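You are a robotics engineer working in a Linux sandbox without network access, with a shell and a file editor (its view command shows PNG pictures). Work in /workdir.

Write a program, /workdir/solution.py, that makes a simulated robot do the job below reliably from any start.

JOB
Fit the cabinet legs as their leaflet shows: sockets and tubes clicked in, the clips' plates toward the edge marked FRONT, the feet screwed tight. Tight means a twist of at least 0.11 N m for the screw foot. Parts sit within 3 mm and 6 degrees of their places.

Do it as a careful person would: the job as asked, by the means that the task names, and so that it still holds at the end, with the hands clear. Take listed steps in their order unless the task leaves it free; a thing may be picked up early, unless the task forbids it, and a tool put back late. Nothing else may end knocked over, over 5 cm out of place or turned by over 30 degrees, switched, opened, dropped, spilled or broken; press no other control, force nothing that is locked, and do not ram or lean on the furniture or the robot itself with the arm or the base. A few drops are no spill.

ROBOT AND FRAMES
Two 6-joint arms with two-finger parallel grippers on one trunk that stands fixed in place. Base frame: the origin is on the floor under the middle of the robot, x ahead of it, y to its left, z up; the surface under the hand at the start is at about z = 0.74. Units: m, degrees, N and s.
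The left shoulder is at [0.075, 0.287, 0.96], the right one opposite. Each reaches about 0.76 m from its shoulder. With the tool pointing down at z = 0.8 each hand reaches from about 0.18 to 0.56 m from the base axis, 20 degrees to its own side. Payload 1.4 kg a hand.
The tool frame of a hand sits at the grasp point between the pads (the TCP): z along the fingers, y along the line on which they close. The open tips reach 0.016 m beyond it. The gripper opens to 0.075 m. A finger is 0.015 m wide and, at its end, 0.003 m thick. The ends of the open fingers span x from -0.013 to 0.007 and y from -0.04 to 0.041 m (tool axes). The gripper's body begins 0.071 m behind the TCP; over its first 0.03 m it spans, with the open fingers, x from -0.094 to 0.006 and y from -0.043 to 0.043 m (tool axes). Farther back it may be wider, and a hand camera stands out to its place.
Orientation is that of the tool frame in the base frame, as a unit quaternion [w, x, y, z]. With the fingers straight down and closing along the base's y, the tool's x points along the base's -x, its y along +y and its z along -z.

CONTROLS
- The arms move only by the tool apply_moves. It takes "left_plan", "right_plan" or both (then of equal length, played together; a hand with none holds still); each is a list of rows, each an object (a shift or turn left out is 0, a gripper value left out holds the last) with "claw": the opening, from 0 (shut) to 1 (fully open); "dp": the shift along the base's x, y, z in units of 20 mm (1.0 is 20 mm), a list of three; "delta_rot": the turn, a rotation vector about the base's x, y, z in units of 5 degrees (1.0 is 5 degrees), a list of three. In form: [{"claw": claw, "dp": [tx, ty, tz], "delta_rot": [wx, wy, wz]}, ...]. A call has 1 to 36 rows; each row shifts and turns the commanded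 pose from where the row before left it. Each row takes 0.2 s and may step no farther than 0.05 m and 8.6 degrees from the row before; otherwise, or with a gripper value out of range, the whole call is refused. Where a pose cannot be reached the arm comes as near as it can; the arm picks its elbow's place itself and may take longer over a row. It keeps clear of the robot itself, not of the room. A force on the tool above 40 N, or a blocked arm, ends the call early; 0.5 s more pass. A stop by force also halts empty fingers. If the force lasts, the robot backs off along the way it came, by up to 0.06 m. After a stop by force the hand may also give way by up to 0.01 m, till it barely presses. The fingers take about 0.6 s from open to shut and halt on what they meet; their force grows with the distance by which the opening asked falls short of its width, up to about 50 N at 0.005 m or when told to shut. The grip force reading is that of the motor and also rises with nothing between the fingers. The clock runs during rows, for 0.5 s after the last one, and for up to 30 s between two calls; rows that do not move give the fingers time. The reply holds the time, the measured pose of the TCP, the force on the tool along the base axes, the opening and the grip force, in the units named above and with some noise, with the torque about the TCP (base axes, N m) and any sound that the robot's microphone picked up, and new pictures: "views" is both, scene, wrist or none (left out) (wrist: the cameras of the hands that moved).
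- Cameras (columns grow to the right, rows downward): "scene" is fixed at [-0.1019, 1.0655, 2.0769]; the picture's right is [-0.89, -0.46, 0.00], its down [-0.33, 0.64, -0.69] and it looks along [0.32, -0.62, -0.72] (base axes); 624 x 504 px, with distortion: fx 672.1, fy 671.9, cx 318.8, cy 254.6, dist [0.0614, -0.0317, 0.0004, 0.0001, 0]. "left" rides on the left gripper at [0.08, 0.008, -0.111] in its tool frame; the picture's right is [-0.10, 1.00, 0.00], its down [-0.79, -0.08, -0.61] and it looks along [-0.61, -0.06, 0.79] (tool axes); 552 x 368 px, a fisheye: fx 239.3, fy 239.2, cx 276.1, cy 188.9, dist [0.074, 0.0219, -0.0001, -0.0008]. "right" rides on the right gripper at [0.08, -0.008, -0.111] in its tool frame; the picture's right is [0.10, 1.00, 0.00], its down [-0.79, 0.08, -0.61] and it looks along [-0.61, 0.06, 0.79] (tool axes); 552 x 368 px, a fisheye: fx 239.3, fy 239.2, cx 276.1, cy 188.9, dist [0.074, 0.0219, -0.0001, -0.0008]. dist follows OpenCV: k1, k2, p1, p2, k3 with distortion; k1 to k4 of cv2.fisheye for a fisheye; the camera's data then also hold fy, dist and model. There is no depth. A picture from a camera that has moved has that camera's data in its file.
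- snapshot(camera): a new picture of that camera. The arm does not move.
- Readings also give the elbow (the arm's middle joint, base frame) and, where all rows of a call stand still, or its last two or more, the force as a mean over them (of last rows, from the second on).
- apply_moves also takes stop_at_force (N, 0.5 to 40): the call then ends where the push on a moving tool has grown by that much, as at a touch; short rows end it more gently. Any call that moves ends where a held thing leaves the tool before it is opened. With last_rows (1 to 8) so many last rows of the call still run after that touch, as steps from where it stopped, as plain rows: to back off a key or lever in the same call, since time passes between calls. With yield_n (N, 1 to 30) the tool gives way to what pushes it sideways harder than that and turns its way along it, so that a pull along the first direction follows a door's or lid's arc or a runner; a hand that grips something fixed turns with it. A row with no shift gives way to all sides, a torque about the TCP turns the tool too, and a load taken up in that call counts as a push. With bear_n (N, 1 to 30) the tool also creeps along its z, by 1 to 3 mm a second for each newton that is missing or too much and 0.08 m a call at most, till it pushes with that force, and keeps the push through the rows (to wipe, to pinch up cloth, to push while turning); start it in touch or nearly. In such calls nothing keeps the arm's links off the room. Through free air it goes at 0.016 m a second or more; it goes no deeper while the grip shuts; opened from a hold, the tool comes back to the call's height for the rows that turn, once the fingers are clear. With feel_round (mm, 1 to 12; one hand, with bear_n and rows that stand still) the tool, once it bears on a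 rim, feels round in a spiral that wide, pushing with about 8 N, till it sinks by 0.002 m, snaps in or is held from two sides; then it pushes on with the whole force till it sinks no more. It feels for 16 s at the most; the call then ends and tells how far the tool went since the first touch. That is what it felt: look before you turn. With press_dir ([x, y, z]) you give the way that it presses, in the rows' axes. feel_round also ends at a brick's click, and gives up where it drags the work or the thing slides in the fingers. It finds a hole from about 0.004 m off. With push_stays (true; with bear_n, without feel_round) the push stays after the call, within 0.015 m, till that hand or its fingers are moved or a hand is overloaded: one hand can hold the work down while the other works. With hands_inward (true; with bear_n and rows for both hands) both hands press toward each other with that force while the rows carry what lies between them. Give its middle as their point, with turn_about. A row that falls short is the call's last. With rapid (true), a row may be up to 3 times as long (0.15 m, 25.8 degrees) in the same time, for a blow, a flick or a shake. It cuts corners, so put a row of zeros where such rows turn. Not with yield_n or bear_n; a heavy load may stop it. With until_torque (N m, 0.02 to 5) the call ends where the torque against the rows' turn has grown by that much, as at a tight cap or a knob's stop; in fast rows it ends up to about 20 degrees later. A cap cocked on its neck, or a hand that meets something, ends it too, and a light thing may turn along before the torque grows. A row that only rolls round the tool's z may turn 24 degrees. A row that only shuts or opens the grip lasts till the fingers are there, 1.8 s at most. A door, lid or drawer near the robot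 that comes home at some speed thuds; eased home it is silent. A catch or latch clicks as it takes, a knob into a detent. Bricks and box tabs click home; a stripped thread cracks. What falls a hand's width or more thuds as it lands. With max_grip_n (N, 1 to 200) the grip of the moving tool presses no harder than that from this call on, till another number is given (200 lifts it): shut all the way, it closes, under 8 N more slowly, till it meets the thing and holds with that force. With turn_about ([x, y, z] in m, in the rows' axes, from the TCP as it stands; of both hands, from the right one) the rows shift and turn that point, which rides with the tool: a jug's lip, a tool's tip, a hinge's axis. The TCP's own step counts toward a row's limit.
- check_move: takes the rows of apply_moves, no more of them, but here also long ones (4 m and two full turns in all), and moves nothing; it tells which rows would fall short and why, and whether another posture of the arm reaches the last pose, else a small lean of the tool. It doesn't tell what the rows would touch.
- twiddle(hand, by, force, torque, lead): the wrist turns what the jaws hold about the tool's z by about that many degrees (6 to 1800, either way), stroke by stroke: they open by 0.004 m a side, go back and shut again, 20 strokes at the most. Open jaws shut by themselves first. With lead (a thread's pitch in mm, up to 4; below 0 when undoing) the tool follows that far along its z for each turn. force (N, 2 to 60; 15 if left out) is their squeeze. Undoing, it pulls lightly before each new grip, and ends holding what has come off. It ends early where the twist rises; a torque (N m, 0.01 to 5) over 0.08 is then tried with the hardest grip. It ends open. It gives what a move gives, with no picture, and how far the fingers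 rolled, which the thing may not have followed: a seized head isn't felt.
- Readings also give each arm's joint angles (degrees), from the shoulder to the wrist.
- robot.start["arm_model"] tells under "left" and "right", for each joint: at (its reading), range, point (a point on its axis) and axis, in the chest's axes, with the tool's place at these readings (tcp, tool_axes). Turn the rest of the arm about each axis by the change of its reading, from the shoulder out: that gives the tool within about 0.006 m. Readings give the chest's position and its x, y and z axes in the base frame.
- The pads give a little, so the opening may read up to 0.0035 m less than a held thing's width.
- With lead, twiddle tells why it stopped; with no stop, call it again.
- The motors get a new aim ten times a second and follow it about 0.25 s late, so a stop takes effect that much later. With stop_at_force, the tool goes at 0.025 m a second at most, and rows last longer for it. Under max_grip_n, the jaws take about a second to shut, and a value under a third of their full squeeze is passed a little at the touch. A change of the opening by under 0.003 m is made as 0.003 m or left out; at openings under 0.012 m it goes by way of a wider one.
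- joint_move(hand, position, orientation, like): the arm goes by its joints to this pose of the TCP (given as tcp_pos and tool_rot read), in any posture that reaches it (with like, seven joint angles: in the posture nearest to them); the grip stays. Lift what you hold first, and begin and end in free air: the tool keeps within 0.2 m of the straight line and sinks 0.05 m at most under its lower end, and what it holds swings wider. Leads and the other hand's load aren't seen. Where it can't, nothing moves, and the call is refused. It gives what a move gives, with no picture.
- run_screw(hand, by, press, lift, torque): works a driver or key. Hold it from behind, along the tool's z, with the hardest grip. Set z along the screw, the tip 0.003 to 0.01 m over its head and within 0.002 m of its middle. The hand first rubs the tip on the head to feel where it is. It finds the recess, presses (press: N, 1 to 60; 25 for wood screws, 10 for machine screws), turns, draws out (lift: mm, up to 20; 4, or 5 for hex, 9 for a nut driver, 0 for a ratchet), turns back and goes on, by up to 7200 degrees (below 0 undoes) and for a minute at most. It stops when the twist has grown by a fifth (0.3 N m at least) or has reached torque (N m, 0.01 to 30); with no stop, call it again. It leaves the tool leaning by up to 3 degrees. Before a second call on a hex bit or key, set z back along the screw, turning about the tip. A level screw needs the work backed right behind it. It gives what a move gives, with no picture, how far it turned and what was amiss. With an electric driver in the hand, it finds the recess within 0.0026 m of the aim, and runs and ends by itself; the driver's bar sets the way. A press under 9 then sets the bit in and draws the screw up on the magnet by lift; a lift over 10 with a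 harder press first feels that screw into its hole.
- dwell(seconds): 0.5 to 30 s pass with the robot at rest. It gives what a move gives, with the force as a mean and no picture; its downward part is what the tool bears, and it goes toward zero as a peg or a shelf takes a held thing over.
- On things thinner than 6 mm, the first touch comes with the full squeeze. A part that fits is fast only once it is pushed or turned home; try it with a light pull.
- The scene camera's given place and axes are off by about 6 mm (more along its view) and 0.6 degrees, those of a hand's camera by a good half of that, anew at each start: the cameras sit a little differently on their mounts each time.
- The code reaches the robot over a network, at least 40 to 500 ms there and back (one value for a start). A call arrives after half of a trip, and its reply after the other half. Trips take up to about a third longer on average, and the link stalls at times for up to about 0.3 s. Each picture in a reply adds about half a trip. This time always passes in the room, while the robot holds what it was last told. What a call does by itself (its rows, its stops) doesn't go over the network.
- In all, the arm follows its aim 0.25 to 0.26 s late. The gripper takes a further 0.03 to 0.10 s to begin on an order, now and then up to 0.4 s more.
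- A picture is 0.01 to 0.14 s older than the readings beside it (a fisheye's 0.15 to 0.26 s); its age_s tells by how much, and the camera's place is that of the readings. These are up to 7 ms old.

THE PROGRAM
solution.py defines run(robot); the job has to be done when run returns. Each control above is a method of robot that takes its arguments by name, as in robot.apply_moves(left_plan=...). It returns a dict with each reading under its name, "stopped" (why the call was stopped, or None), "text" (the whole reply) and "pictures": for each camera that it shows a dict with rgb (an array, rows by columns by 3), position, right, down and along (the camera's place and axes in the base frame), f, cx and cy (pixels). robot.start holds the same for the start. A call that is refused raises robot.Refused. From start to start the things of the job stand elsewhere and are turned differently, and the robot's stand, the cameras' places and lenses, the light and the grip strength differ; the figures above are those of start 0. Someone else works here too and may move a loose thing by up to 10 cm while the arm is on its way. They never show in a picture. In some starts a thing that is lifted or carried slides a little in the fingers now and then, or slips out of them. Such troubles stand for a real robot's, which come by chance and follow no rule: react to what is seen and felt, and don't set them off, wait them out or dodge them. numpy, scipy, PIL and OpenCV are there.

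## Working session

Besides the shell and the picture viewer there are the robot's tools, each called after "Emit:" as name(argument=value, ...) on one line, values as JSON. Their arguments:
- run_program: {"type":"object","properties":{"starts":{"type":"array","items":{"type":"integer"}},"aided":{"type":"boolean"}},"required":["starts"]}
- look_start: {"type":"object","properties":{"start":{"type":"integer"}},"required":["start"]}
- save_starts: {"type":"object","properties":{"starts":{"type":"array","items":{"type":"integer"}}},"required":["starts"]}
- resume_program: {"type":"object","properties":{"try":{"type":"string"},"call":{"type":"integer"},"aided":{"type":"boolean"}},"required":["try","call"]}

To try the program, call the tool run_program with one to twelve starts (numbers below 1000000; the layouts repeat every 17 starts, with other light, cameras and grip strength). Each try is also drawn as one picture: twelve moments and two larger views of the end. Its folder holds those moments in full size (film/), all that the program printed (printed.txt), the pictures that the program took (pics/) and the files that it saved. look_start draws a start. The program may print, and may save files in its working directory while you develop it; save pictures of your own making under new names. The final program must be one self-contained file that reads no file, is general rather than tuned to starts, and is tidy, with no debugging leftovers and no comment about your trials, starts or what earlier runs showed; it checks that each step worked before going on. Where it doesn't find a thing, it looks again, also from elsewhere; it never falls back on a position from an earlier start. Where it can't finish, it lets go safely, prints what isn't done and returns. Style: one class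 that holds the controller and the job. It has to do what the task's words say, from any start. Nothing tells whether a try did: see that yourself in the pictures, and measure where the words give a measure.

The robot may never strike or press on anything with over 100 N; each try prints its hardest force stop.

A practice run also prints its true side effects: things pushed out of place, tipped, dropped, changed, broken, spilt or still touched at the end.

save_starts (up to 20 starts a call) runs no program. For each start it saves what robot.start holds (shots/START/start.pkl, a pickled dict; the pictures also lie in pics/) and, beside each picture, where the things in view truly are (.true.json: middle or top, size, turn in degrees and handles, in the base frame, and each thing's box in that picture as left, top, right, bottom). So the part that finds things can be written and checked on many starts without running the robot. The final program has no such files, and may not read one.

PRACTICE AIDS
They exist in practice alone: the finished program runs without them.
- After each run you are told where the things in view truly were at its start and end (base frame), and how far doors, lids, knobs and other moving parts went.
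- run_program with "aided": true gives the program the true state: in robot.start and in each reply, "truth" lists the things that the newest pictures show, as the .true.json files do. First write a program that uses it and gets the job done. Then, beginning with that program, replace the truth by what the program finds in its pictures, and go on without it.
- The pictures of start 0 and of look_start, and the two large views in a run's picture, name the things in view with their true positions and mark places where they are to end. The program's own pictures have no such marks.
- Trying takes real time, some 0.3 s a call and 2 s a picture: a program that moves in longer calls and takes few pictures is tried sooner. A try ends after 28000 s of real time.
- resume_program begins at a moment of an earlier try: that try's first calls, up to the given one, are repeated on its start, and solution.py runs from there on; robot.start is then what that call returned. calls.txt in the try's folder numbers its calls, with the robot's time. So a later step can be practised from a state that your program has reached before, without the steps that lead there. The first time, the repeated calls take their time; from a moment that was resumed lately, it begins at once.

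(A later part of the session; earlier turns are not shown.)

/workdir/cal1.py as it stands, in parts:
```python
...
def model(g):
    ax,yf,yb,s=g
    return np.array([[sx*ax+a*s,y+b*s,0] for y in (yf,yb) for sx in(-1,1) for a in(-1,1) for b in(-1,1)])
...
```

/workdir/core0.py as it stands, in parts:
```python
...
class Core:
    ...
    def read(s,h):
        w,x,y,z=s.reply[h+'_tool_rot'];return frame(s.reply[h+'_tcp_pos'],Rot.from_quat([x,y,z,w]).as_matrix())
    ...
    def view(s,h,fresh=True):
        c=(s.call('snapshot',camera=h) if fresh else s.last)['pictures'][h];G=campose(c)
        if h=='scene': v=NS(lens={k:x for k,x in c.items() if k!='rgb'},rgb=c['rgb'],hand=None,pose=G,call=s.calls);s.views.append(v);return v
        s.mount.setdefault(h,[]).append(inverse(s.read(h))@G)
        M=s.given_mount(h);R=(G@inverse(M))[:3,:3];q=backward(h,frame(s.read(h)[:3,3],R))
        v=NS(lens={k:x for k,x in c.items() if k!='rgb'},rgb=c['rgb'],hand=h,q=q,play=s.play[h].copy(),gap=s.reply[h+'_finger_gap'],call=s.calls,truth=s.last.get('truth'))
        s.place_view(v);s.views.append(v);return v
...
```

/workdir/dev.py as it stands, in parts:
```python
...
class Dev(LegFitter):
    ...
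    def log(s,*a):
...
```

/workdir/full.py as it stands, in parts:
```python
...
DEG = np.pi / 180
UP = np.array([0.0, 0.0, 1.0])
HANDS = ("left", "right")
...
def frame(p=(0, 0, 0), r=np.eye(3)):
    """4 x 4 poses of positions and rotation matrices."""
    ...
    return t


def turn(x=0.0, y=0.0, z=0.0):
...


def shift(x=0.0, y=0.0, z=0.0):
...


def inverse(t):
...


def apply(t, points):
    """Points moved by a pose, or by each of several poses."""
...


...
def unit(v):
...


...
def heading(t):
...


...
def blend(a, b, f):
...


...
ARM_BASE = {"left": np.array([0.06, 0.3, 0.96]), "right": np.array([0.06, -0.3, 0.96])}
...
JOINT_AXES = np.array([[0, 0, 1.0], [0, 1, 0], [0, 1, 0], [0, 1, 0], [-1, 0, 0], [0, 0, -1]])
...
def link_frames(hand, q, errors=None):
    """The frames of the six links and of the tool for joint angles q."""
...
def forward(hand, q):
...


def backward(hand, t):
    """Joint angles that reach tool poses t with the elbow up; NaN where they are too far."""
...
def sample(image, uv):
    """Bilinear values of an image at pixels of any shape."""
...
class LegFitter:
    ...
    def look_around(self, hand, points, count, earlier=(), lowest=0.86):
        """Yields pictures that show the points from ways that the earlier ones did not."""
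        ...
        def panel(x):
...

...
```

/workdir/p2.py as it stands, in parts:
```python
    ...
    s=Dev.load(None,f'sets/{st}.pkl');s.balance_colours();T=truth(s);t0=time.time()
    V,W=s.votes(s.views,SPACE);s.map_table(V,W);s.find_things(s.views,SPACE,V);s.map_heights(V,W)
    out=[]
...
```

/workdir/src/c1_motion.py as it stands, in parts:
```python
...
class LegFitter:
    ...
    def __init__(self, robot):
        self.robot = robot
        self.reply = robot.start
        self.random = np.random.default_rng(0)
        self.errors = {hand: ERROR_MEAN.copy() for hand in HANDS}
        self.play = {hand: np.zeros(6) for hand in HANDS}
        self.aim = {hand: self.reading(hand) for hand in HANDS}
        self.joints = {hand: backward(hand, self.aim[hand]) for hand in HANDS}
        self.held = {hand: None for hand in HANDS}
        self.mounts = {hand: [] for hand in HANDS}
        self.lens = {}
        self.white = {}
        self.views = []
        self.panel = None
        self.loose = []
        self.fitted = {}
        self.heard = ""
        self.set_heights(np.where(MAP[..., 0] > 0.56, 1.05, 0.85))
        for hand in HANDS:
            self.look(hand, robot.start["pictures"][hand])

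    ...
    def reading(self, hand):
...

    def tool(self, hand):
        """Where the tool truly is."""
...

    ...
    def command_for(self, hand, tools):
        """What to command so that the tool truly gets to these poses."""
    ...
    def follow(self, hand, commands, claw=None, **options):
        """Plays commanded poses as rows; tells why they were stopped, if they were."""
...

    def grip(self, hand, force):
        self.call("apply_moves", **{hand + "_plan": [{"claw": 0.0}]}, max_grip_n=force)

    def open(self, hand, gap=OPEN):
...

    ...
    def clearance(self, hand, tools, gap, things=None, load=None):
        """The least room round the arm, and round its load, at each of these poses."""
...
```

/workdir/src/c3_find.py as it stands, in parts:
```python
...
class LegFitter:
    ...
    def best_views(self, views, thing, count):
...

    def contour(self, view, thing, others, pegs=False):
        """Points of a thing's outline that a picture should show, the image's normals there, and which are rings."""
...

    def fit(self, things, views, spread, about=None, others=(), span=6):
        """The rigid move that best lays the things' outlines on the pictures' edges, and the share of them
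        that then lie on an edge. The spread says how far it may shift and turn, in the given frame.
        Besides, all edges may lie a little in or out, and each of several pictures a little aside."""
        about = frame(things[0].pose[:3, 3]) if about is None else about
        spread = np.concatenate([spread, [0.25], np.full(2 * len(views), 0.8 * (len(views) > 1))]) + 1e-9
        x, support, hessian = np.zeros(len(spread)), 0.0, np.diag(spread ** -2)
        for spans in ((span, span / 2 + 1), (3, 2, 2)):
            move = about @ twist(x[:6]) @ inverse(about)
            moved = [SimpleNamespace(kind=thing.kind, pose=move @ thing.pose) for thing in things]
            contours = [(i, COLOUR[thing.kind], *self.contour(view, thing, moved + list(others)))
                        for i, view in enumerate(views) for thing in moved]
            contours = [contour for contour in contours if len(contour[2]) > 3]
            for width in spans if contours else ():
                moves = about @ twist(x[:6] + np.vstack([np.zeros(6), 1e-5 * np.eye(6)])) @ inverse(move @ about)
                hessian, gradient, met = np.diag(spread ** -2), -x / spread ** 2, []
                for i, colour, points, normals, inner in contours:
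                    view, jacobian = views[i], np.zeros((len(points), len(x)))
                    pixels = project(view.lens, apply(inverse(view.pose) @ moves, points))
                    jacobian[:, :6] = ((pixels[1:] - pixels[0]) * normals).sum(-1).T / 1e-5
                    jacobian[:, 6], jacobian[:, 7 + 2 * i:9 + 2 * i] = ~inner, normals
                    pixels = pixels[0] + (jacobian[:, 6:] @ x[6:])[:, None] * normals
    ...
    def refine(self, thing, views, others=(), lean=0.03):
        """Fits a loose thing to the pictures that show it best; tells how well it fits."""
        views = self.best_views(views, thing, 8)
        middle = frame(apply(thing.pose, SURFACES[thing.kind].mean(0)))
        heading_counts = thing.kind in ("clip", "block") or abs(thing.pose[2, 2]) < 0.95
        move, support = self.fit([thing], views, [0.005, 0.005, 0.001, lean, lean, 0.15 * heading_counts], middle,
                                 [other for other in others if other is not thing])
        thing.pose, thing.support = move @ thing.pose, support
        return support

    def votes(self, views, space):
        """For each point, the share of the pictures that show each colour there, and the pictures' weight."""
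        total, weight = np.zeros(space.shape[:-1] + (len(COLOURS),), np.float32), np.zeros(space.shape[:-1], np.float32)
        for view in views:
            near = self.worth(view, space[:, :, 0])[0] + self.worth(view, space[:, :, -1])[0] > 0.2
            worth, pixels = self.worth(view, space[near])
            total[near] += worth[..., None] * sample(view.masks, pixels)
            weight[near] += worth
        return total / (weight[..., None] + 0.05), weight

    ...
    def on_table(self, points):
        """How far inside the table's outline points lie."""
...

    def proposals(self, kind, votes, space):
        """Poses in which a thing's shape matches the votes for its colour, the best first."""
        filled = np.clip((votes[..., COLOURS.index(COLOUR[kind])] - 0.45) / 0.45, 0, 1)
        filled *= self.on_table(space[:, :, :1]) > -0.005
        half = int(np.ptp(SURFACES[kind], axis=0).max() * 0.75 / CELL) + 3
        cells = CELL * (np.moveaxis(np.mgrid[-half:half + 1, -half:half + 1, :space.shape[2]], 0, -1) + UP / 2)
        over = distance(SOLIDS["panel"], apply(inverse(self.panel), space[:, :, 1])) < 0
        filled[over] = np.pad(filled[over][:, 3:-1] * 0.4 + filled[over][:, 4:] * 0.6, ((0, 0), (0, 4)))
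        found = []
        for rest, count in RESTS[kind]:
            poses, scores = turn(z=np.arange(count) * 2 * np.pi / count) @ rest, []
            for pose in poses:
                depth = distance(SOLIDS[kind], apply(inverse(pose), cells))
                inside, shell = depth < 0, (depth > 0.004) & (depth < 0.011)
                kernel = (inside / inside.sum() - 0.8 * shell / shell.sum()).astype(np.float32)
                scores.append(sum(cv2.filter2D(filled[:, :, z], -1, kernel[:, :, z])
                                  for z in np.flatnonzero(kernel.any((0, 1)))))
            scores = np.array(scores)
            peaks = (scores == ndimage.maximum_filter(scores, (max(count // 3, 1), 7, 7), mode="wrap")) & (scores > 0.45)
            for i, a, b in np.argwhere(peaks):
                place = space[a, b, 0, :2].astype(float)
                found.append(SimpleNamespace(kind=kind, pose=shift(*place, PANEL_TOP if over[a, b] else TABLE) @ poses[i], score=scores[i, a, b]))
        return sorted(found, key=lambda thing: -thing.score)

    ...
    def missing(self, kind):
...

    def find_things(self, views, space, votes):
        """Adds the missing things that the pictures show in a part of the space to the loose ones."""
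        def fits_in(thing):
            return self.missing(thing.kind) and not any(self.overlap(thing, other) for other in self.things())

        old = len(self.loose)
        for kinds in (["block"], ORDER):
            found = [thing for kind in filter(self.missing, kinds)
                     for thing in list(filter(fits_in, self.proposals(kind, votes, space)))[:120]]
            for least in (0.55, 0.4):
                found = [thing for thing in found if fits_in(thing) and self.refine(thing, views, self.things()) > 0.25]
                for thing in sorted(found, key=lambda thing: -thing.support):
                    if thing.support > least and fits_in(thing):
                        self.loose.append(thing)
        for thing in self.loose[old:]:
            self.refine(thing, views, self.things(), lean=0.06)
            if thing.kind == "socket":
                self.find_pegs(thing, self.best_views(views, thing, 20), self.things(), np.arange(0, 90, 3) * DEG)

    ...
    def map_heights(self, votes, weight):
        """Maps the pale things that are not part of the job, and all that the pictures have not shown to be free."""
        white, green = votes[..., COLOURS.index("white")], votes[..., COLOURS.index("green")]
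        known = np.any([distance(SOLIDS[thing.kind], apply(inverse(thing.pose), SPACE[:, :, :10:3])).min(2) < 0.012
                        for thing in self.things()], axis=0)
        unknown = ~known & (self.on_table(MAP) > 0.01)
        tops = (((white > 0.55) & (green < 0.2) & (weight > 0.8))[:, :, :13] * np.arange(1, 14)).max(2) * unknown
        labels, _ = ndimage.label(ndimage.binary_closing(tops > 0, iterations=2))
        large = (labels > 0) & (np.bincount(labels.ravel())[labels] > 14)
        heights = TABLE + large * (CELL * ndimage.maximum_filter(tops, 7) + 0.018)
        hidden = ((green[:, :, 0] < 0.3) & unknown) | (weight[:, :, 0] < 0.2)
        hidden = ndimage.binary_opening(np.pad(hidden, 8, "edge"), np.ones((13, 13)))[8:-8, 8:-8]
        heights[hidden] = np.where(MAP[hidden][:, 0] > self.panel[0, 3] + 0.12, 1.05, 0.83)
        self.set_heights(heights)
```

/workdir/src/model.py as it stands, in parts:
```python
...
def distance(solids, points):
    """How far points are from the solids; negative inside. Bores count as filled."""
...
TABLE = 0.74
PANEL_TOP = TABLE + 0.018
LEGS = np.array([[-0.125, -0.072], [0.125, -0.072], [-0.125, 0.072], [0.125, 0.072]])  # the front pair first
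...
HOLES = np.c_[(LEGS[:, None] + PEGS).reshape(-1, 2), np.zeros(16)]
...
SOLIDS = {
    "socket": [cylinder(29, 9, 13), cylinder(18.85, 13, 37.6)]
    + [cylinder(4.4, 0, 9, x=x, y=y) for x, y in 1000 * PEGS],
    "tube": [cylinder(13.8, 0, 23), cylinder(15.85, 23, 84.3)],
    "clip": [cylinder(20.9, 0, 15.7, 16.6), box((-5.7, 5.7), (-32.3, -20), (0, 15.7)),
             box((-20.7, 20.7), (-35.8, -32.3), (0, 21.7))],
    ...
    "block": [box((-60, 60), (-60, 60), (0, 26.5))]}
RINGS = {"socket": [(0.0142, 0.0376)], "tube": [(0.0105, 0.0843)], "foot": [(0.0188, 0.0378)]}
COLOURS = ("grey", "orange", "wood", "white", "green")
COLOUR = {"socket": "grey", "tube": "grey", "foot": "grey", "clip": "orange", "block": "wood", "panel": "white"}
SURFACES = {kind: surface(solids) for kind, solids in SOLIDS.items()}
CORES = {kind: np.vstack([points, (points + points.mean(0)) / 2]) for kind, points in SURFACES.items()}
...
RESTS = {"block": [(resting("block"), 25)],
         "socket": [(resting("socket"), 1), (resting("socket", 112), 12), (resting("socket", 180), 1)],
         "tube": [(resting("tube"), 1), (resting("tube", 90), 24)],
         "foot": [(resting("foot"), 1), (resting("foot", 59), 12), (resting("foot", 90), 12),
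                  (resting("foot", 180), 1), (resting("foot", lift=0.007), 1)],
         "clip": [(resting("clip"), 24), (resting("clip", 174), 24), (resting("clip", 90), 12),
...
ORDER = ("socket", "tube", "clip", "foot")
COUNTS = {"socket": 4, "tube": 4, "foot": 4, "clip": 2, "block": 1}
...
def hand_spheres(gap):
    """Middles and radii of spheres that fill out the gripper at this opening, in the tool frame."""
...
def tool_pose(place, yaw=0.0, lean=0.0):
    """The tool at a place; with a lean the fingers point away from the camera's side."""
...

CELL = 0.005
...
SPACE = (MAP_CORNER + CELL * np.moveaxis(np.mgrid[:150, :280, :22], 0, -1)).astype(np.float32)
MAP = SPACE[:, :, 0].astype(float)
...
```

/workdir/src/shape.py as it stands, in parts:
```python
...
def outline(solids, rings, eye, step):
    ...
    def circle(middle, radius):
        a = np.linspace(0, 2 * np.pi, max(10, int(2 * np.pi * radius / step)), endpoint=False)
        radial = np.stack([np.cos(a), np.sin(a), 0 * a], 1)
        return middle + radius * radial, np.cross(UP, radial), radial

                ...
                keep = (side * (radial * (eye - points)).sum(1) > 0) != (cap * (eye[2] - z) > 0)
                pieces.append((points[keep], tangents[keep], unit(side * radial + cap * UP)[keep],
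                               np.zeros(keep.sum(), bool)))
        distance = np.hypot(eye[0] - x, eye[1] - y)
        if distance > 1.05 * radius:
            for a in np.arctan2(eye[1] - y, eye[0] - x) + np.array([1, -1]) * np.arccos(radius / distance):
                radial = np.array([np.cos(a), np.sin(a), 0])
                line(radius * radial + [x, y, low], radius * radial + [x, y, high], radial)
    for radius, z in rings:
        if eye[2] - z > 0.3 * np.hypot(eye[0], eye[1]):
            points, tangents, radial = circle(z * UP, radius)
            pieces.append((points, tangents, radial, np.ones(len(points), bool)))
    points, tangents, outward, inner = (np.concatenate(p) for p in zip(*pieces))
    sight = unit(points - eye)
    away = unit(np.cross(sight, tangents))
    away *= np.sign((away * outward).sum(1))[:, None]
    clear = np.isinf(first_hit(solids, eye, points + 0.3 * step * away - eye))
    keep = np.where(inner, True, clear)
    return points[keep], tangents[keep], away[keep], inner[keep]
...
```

View /workdir/pics/m.png

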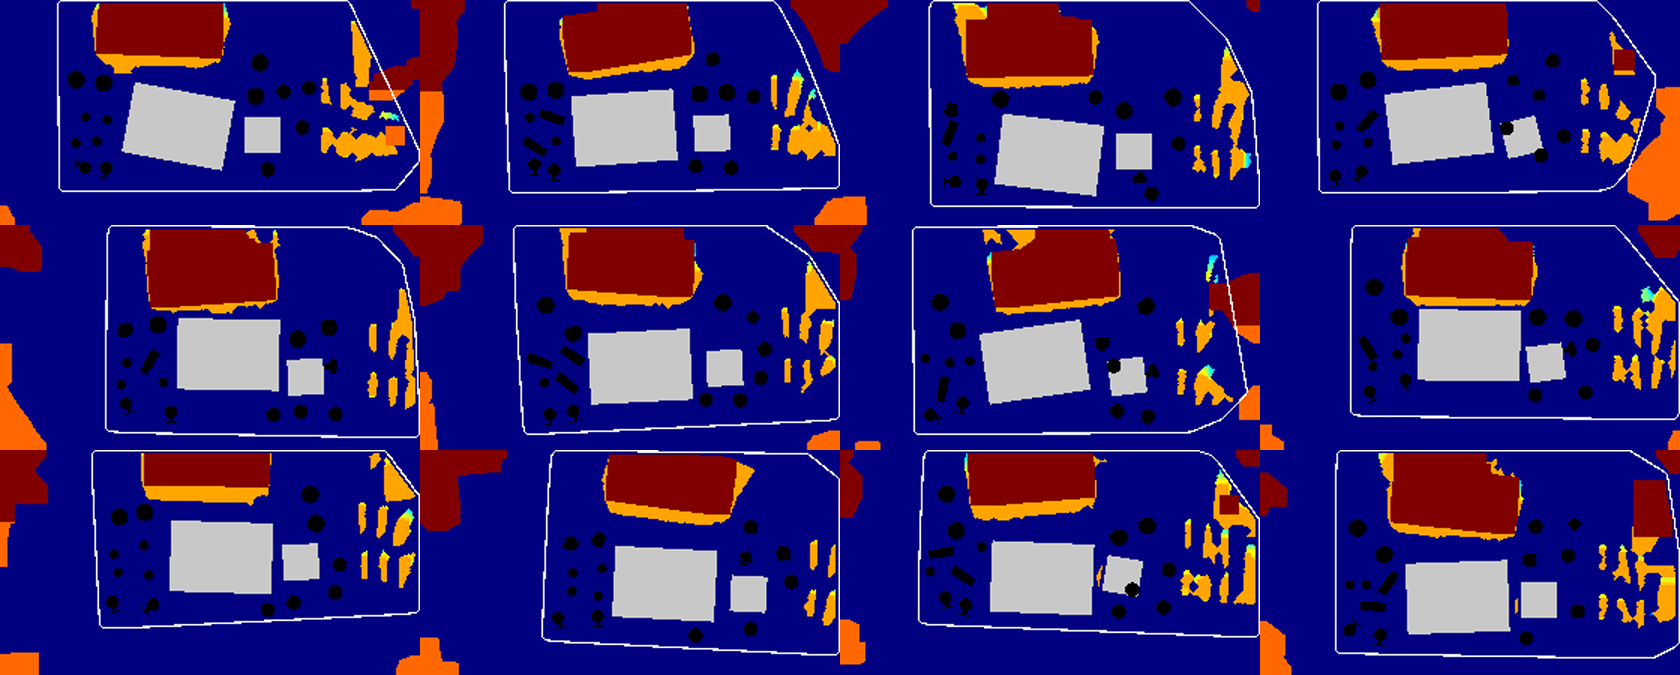

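```bash
cd /workdir
python3 - <<'E'
p='/workdir/src/shape.py';s=open(p).read()
s=s.replace('''    for radius, z in rings:
        if eye[2] - z > 0.3 * np.hypot(eye[0], eye[1]):
            points, tangents, radial = circle(z * UP, radius)''','''    for radius, middle in rings:
        if unit(eye - middle)[2] > 0.3:
            points, tangents, radial = circle(middle, radius)''')
s=s.replace("max(10, int(2 * np.pi * radius / step))","max(12, int(2 * np.pi * radius / step))")
open(p,'w').write(s)
p='/workdir/src/model.py';s=open(p).read()
s=s.replace('''RINGS = {"socket": [(0.0142, 0.0376)], "tube": [(0.0105, 0.0843)], "foot": [(0.0188, 0.0378)]}''','''RINGS = {"socket": [(0.0142, 0.0376 * UP)], "tube": [(0.0105, 0.0843 * UP)], "foot": [(0.0188, 0.0378 * UP)],
         "panel": [(0.0047, hole) for hole in HOLES]}''')
s+='''

# How each part is held and fitted: the width between the pads, the height of their touch on the part and how far
# beyond the TCP it lies, the grip; its turns that look the same; the height of its seat over the panel, how far
# over that it first meets its place, and the best and the extreme leans of the tool in fitting it.
PARTS = {
    "socket": SimpleNamespace(width=0.0377, height=0.030, beyond=0.007, grip=50, symmetry=4, seat=-0.009,
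                              entry=0.009, leans=np.array([18, 30, 52]) * DEG),
    "tube": SimpleNamespace(width=0.0317, height=0.068, beyond=0.005, grip=50, symmetry=24, seat=0.005,
                            entry=0.0235, leans=np.array([-22, 10, 52]) * DEG),
    "clip": SimpleNamespace(width=0.0418, height=0.009, beyond=0.009, grip=50, symmetry=1, seat=0.0286,
                            entry=0.0607, leans=np.array([-12, 10, 42]) * DEG),
    "foot": SimpleNamespace(width=0.0477, height=0.031, beyond=0.009, grip=30, symmetry=24, seat=0.0702,
                            entry=0.019, leans=np.array([-22, 5, 52]) * DEG)}
SLACK = 0.018  # the fingers open by so much more than a part's width
PITCH = 0.003
STIFFNESS = np.array([300, 300, 160, 11, 11, 8])  # of the joints, N m per radian


def grasps_of(kind):
    """Poses of the tool in a part's frame, and a number that grasps share if the part's symmetry makes them alike."""
    part = PARTS[kind]
    around, lean = np.mgrid[:24, -15:16].reshape(2, -1)
    tools = tool_pose(part.height * UP, around * 15 * DEG, lean * 10 * DEG) @ shift(-0.001, 0, -part.beyond)
    able = np.full(len(tools), True)
    for gap, least in ((part.width + 0.004, 0.0015), (part.width + SLACK, 0.004)):
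        spheres = hand_spheres(gap)
        able &= (distance(SOLIDS[kind], apply(tools, spheres[:, :3])) - spheres[:, 3]).min(1) > least
    families = np.unique((around % (24 // part.symmetry) + 24 * lean)[able], return_inverse=True)[1]
    return tools[able], families


GRASPS = {kind: grasps_of(kind) for kind in PARTS}
'''
open(p,'w').write(s)
p='/workdir/src/c3_find.py';s=open(p).read()
s=s.replace("def votes(self, views, space):","def votes(self, views):").replace("def proposals(self, kind, votes, space):","def proposals(self, kind, votes):")
s=s.replace("def find_things(self, views, space, votes):","def find_things(self, views, votes):").replace(" in a part of the space to the"," to the").replace("votes, space)","votes)")
s=s.replace("space[","SPACE[").replace("space.shape","SPACE.shape")
s=s.replace("def fit(self, things, views, spread, about=None, others=(), span=6):","def fit(self, things, views, spread, about=None, others=(), span=6, within=1.0):")
s=s.replace('''            contours = [contour for contour in contours if len(contour[2]) > 3]
''','''            near = [np.linalg.norm(contour[2][:, :2] - about[:2, 3], axis=1) < within for contour in contours]
            contours = [(i, colour, *(a[k] for a in arrays)) for (i, colour, *arrays), k in zip(contours, near)
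                        if k.sum() > 3]
''')
s=s.replace('''.min(2) < 0.012
                        for thing in self.things()], axis=0)''','''.min(2)
                        < (0.012 if thing.kind in PARTS else 0.025) for thing in self.things()], axis=0)''')
s=s.replace('''        thing.pose, thing.support = move @ thing.pose, support
        return support''','''        thing.pose, thing.support = move @ thing.pose, support * min(1.0, len(views) / 3)
        return thing.support''')
s+='''
    def assembly(self):
        return [thing for thing in self.things() if not any(thing is other for other in self.loose)]

    def shift_panel(self, move):
        moved = move @ self.panel
        self.panel = shift(*moved[:2, 3], PANEL_TOP) @ turn(z=heading(moved))

    def track_panel(self, views, others=()):
        """Follows the loose panel, with what is fitted to it; tells whether the pictures show it plainly."""
        for span in (9, 4):
            move, support = self.fit(self.assembly(), views, [0.008, 0.008, 0.001, 0.003, 0.003, 0.04],
                                     others=self.loose + list(others), span=span)
            self.log("panel", round(support, 2), self.brief())  # DBG
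            if support < 0.3:
                return False
            self.shift_panel(move)
        return True

    def regain_panel(self, views, votes):
        """Finds the panel by its colour after it has been moved."""
        white = (votes[:, :, 3, COLOURS.index("white")] > 0.5).astype(np.float32)
        cells = CELL * np.moveaxis(np.mgrid[-45:46, -45:46, -1:0], 0, -1)[:, :, 0]
        near, before, best = np.linalg.norm(MAP - self.panel[:3, 3], axis=-1) < 0.15, self.panel, -np.inf
        for yaw in heading(before) + np.arange(-45, 46, 2) * DEG:
            depth = distance(SOLIDS["panel"], apply(turn(z=-yaw), cells))
            kernel = (depth <= 0) * 1.0 - (depth > 0) * (depth < 0.015)
            scores = cv2.filter2D(white, -1, kernel) * near
            if scores.max() > best:
                best, self.panel = scores.max(), shift(*MAP[scores == scores.max()][0, :2], PANEL_TOP) @ turn(z=yaw)
        if not self.track_panel(views):
            self.panel = before

    def notice(self, view, others=()):
        """Gives up the loose things in whose place a picture shows the bare table."""
        for thing in list(self.loose):
            middle = SURFACES[thing.kind].mean(0)
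            worth, pixels = self.worth(view, apply(thing.pose, CORES[thing.kind] * 0.8 + 0.2 * middle))
            colours = dict(zip(COLOURS, worth @ sample(view.masks, pixels) / (worth.sum() + 1e-6)))
            if worth.mean() > 0.5 and colours[COLOUR[thing.kind]] < 0.15 and colours["green"] > 0.7:
                self.log("gone", thing.kind, thing.pose[:3, 3], colours)  # DBG
                self.forget(thing)

    def forget(self, thing):
        self.loose = [other for other in self.loose if other is not thing]
        self.doubtful = thing.pose[:3, 3]

    def search(self):
        """Looks over the table, first where something was lost, till all things are placed again."""
        place, self.doubtful, views = self.doubtful, None, []
        for radius, count in ((0.17, 6), (0.3, 5), (1.0, 9)):
            ground = MAP[::6, ::6].reshape(-1, 3)
            ground = ground[(self.on_table(ground) > 0) & (np.linalg.norm(ground - place, axis=1) < radius)
                            & (np.abs(ground[:, 1] - self.middle()) < 0.55) & (ground[:, 0] < 0.74)]
            for hand in [HANDS[int(place[1] < -0.02)]] if radius < 0.2 else HANDS:
                near = ground[np.linalg.norm(ground - ARM_BASE[hand], axis=1) < 0.72]
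                views += self.look_around(hand, near, count, views) if len(near) else []
            votes, _ = self.votes(views)
            if self.best_views(views, self.assembly()[0], 1) and not self.track_panel(views):
                self.regain_panel(views, votes)
            for thing in list(self.loose):
                trial = SimpleNamespace(kind=thing.kind, pose=thing.pose)
                others = [other for other in self.things() if other is not thing]
                if len(self.best_views(views, thing, 3)) == 3:
                    if self.refine(trial, views, others) > 0.4:
                        thing.pose = trial.pose
                    else:
                        self.forget(thing)
            self.find_things(views, votes)
            self.doubtful = None
            self.log("search", radius, len(views), {kind: self.missing(kind) for kind in COUNTS})  # DBG
            if not any(map(self.missing, ORDER)):
                return
'''
s=s.replace("def notice(self, view, others=()):","def notice(self, view):")
open(p,'w').write(s)
p='/workdir/src/c1_motion.py';s=open(p).read()
s=s.replace('''        self.heard = ""
''','''        self.heard = ""
        self.table = None
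        self.doubtful = None
''')
s=s.replace('''    def grip(self''','''    def pressing(self, hand, tools, force):
        """Commands that bend the soft joints just so far that the tool, held at these poses, presses straight down."""
        q = backward(hand, self.command_for(hand, tools))
        links = link_frames(hand, q)
        torques = np.stack([(links[j][..., :3, :3] @ JOINT_AXES[j]
                             * np.cross(links[6][..., :3, 3] - links[j][..., :3, 3], -UP)).sum(-1) for j in range(6)], -1)
        return forward(hand, q + np.asarray(force)[..., None] * torques / STIFFNESS)

    def relax(self, hand):
        """Takes the push off the tool."""
        self.follow(hand, blend(self.aim[hand], self.reading(hand), [0.4, 0.8, 1, 1]))

    def grip(self''')
open(p,'w').write(s)
p='/workdir/p2.py';s=open(p).read()
s=s.replace("s.votes(s.views,SPACE)","s.votes(s.views)").replace("s.views,SPACE,V","s.views,V")
open(p,'w').write(s)
E
cat > src/c4_plan.py <<'E'
from src.colour import *


class LegFitter:

    # ------------------------------------------------------------ planning grasps

    def seat(self, kind, leg):
        """A part's place in the panel's frame."""
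        return shift(*LEGS[leg], PARTS[kind].seat)

    def strain(self, hand, tools, gap, things, rise=0.035):
        """How awkward it is to work at each pose and to rise from it; inf where that cannot be done."""
        cost = np.full(len(tools), np.inf)
        reach = np.minimum(self.reach(hand, tools), self.reach(hand, shift(z=rise) @ tools))
        able = np.flatnonzero((reach > 3 * DEG) & (tools[:, 2, 2] < -0.4))
        if len(able):
            able = able[self.clearance(hand, tools[able], gap, things) > 0.002]
        if len(able):
            room = self.clearance(hand, shift(z=0.007) @ tools[able], gap, things)
            cost[able] = ((np.maximum(0.012 - room, 0) / 0.005) ** 2 + (np.maximum(12 * DEG - reach[able], 0) / 0.15) ** 2
                          + 1 + tools[able, 2, 2])
        return cost

    def fitting_strain(self, hand, kind, leg, grasps):
        """The same for fitting a part in each grasp."""
        part, tools = PARTS[kind], self.panel @ self.seat(kind, leg) @ grasps
        lean, (least, best, most) = np.arctan2(-tools[:, 2, 0], -tools[:, 2, 2]), part.leans
        cost, able = np.full(len(tools), np.inf), (lean > least) & (lean < most)
        cost[able] = self.strain(hand, tools[able], part.width + SLACK, self.things(), part.entry + 0.022)
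        arm = link_frames(hand, np.nan_to_num(backward(hand, tools)))[3][:, :3, 3] - tools[:, :3, 3]
        return cost + ((lean - best) / (22 * DEG)) ** 2 + 4 * (1 - unit(arm)[:, 2])

    def family_strains(self, kind, strain):
        """For each hand and family of grasps, the least of what strain(hand, grasps) gives."""
        grasps, families = GRASPS[kind]
        least = np.full((2, families.max() + 1), np.inf)
        for row, hand in zip(least, HANDS):
            np.minimum.at(row, families, strain(hand, grasps))
        return least

    def stations(self, kind, count):
        """Free places where a part could be put down, for the other hand or for a new grasp."""
        places = self.random.uniform([0.22, self.middle() - 0.4, TABLE], [0.56, self.middle() + 0.35, TABLE], (600, 3))
        places[::2] = apply(self.panel, self.random.uniform([-0.075, -0.08, 0], [0.075, 0.08, 0], (300, 3)))
        ring = apply(turn(z=np.arange(8) * np.pi / 4), [[0.04, 0, 0.018], [0.02, 0, 0.018], [0.055, 0, 0.018]])
        room = self.room(places[:, None] + ring.reshape(-1, 3), self.things()).min(1)
        places = places[(room > 0.012) & (self.on_table(places) > 0.07)][:count]
        rests = [rest for rest, _ in RESTS[kind] if apply(rest, SURFACES[kind])[:, 2].min() < 0.001]
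        if all(thing.pose[2, 2] > 0.95 for thing in self.loose if thing.kind == kind):
            rests = rests[:1]
        return np.array([frame(place) @ turn(z=self.random.uniform(-np.pi, np.pi)) @ rests[i % 3 and i % len(rests)]
                         for i, place in enumerate(places)]).reshape(-1, 4, 4)

    def plan(self, kind, leg, count):
        """Chooses the part, hand and grasp that lead best to a leg's seat, by way of stations if need be."""
        grasps, families = GRASPS[kind]
        gap, things, stations = PARTS[kind].width + SLACK, self.things(), self.stations(kind, count)
        fitting = self.family_strains(kind, lambda hand, g: self.fitting_strain(hand, kind, leg, g))
        handling = np.array([self.family_strains(kind, lambda hand, g: self.strain(hand, pose @ g, gap, things))
                             for pose in stations]).reshape((-1,) + fitting.shape)
        holding = fitting
        for _ in range(4):
            onward = (handling + holding).min((1, 2)) + np.where(stations[:, 2, 2] > 0.95, 2.0, 4.0)
            holding = np.minimum(fitting, (handling + onward[:, None, None]).min(0, initial=np.inf))
        best = None
        for thing, (side, hand) in itertools.product(self.loose, enumerate(HANDS)):
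            if thing.kind == kind:
                others = [other for other in things if other is not thing]
                cost = self.strain(hand, thing.pose @ grasps, gap, others) + holding[side, families]
                cost += 1.5 * getattr(thing, "tries", 0) * self.random.random(len(cost))
                if cost.min() < (best.cost if best else np.inf):
                    best = SimpleNamespace(cost=cost.min(), thing=thing, hand=hand, grasp=grasps[cost.argmin()],
                                           stations=stations, onward=onward)
        return best

    def alike(self, kind):
        """The turns after which a part looks the same."""
        return turn(z=np.arange(PARTS[kind].symmetry) * 2 * np.pi / PARTS[kind].symmetry)

    def best_fitting(self, hand, leg):
        """The cost of fitting the held part as it is held, and the turn about its axis that is best for it."""
        load = self.held[hand]
        turns = self.alike(load.kind)
        cost = self.fitting_strain(hand, load.kind, leg, turns @ inverse(load.grasp))
        return cost.min(), turns[cost.argmin()]

    def best_stations(self, hand, plan):
        """Costs and poses for putting the held part down, the best first."""
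        load = self.held[hand]
        turns, choices = self.alike(load.kind), []
        for pose, onward in zip(plan.stations, np.minimum(plan.onward, 50)):
            cost = self.strain(hand, pose @ turns @ inverse(load.grasp), PARTS[load.kind].width + SLACK, self.things())
            if np.isfinite(cost.min()):
                choices.append((cost.min() + onward, pose @ turns[cost.argmin()]))
        return sorted(choices, key=lambda choice: choice[0])
E
cat >> dev.py <<'E'
    def brief(s):
        x,sd=s.fitted_by;k=np.array([1e3,1e3,1e3,1/DEG,1/DEG,1/DEG,1])
        return ' '.join('%.1f'%a for a in x*k)+' | '+' '.join('%.1f'%a for a in sd*k)
E
python3 build.py; cat > p5.py <<'E'
from p1 import *
print({k:(len(g[0]),g[1].max()+1) for k,g in GRASPS.items()})
def lean(G): return np.arctan2(-G[2,0],-G[2,2])/DEG
for st in sys.argv[1:]:
    s=Dev.load(None,f'sets/f{st}.pkl');out=[];t0=time.time()
    for kind in ORDER:
        legs=sorted(range(2 if kind=='clip' else 4),key=lambda l:-round(apply(s.panel,[*LEGS[l],0])[0],1));out.append('\n  '+kind)
        for leg in legs:
            txt=''
            for hop in range(4):
                p=s.plan(kind,leg,45) or s.plan(kind,leg,150)
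                if p is None: txt+='NONE';break
                s.loose=[t for t in s.loose if t is not p.thing];s.held[p.hand]=SimpleNamespace(kind=kind,grasp=inverse(p.grasp))
                c,spin=s.best_fitting(p.hand,leg);S=s.best_stations(p.hand,p);s.held[p.hand]=None
                txt+='%s%s%.0f[%.1f]'%(p.hand[0],'' if p.thing.pose[2,2]>.95 else '/',lean(p.grasp),p.cost)
                if not S or c<=S[0][0]: txt+='>%.1f'%c;break
                s.loose.append(SimpleNamespace(kind=kind,pose=S[0][1]));txt+='-'
            s.fitted[kind,leg]=s.seat(kind,leg);out.append(txt)
    print(st,'%.0fs'%(time.time()-t0),*out)
E
(python3 p5.py 34 35 36 37 38 39 >a.txt & python3 p5.py 40 41 43 44 45 49 >b.txt; wait); cat a.txt b.txt
```

```text
{'socket': (456, np.int64(114)), 'tube': (744, np.int64(31)), 'clip': (216, np.int64(216)), 'foot': (744, np.int64(31))}
34 72s 
  socket l30[0.3]>0.2 r30[0.3]>0.2 l20[0.3]>0.3 r20[0.3]>0.3 
  tube l-0[0.3]>0.3 l-0[2.0]-r10[0.0]>0.0 l10[0.0]>0.0 l10[0.0]>0.0 
  clip l10[0.3]>0.0 l10[0.3]>0.0 
  foot r-0[2.6]-l20[0.6]>0.5 r10[0.1]>0.1 r30[1.7]>1.6 r-0[0.1]>0.1
35 68s 
  socket l20[0.3]>0.3 r30[0.3]>0.2 r20[0.3]>0.3 l20[0.3]>0.3 
  tube l10[0.1]>0.1 r30[1.2]>1.0 l/50[2.6]-r10[0.0]>0.0 r/-60[3.2]-r10[0.0]>0.0 
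  clip r-0[0.5]>0.3 l10[0.3]>0.0 
  foot r30[1.7]>1.6 r10[0.1]>0.1 r10[0.1]>0.1 r30[1.6]>1.5
36 74s 
  socket l20[0.3]>0.3 r20[0.3]>0.3 r20[0.3]>0.3 r30[0.3]>0.2 
  tube l10[0.0]>0.0 r10[0.0]>0.0 l10[0.0]>0.0 l/90[6.6]-r/50[2.6]-r10[0.0]>0.0 
  clip l-0[0.6]>0.3 r-0[1.2]>0.3 
  foot r10[0.1]>0.1 r10[0.1]>0.1 r-0[0.1]>0.1 r/-50[2.5]-r10[0.1]>0.1
37 82s 
  socket r20[0.3]>0.3 l20[0.3]>0.3 r20[0.3]>0.3 l20[0.3]>0.3 
  tube l-0[2.3]-r20[0.3]>0.3 l10[0.0]>0.0 l20[0.4]>0.4 l/120[7.2]-r/-50[2.8]-l10[0.0]>0.0 
  clip NONE l-0[3.4]>inf 
  foot r20[0.6]>0.5 r-0[2.1]-l10[0.1]>0.1 r-0[0.2]>0.1 r30[1.6]>1.5
38 69s 
  socket r20[0.3]>0.3 r20[0.3]>0.3 r30[1.2]>0.2 l30[0.3]>0.2 
  tube r10[0.0]>0.0 l30[1.3]>1.1 l-0[2.0]-r10[0.0]>0.0 l/120[7.2]-r/-60[2.9]-r10[0.0]>0.0 
  clip l-0[8.2]>inf NONE 
  foot r10[0.1]>0.1 r-10[0.7]>0.7 r10[0.1]>0.1 r/50[2.5]-r10[0.1]>0.1
39 79s 
  socket r20[0.3]>0.3 l20[0.3]>0.3 l20[0.3]>0.3 r20[0.3]>0.3 
  tube l-0[2.0]-r10[0.0]>0.0 l/50[2.6]-l10[0.0]>0.0 l/50[2.6]-r10[0.0]>0.0 l/-50[6.3]-r10[0.0]>0.0 
  clip l-0[0.6]>0.3 r-0[0.6]>0.3 
  foot r10[0.1]>0.1 r10[0.2]>0.2 r10[0.1]>0.1 r10[0.1]>0.1
{'socket': (456, np.int64(114)), 'tube': (744, np.int64(31)), 'clip': (216, np.int64(216)), 'foot': (744, np.int64(31))}
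40 66s 
  socket r20[0.3]>0.3 l30[0.3]>0.2 r20[0.3]>0.3 l30[0.4]>0.3 
  tube r30[1.2]>1.0 l10[0.0]>0.0 l10[0.0]>0.0 l/60[2.7]-r10[0.0]>0.0 
  clip l-0[0.5]>0.3 l-0[3.3]>inf 
  foot r10[0.1]>0.1 r30[2.1]>1.6 r10[0.1]>0.1 r/60[2.6]-r10[0.1]>0.1
41 63s 
  socket l30[0.4]>0.2 r20[0.3]>0.3 l20[0.3]>0.3 r30[0.3]>0.2 
  tube l20[0.5]>0.4 r30[1.2]>1.0 l10[0.0]>0.0 l/-50[2.7]-r10[0.0]>0.0 
  clip l-0[0.9]>0.3 NONE 
  foot r30[1.8]>1.6 r10[0.1]>0.1 r10[0.1]>0.1 r/40[2.4]-r10[0.1]>0.1
43 51s 
  socket r30[0.5]>0.3 r50[2.0]>1.6 l30[0.3]>0.2 l50[2.4]>2.1 
  tube r30[1.3]>1.2 l-20[2.6]-r20[0.3]>0.3 l10[0.0]>0.0 l-20[2.2]-r10[0.0]>0.0 
  clip l10[0.4]>0.0 NONE 
  foot r30[2.1]>2.0 r20[0.6]>0.5 r10[0.1]>0.1 r10[0.1]>0.1
44 61s 
  socket r20[0.3]>0.3 r30[0.3]>0.2 l20[0.3]>0.3 r20[0.3]>0.3 
  tube r10[0.0]>0.0 r10[0.0]>0.0 l10[0.0]>0.0 l30[2.3]-r10[0.0]>0.0 
  clip r-0[0.6]>0.3 NONE 
  foot r10[0.1]>0.1 r10[0.1]>0.1 r10[0.3]>0.1 r30[1.6]>1.5
45 85s 
  socket r20[0.3]>0.3 l20[0.3]>0.3 r30[0.3]>0.2 l50[2.0]>1.6 
  tube l-0[2.0]-r10[0.0]>0.0 l20[0.3]>0.3 l/-90[6.6]-l/-40[2.6]-l10[0.0]>0.0 l/60[2.7]-r10[0.0]>0.0 
  clip l-0[3.2]>inf NONE 
  foot r10[0.1]>0.1 r30[1.7]>1.6 r10[0.1]>0.1 r10[0.1]>0.1
49 89s 
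  socket l20[0.3]>0.3 r20[0.3]>0.3 l20[0.3]>0.3 r30[0.3]>0.2 
  tube l10[0.0]>0.0 l-0[2.0]-r10[0.0]>0.0 l/-50[2.6]-r10[0.0]>0.0 l/-90[6.6]-l/50[2.6]-r10[0.0]>0.0 
  clip l-0[0.6]>0.3 l-0[3.3]>inf 
  foot r20[0.6]>0.6 r10[0.1]>0.1 r10[0.1]>0.1 r30[2.1]>1.5
```

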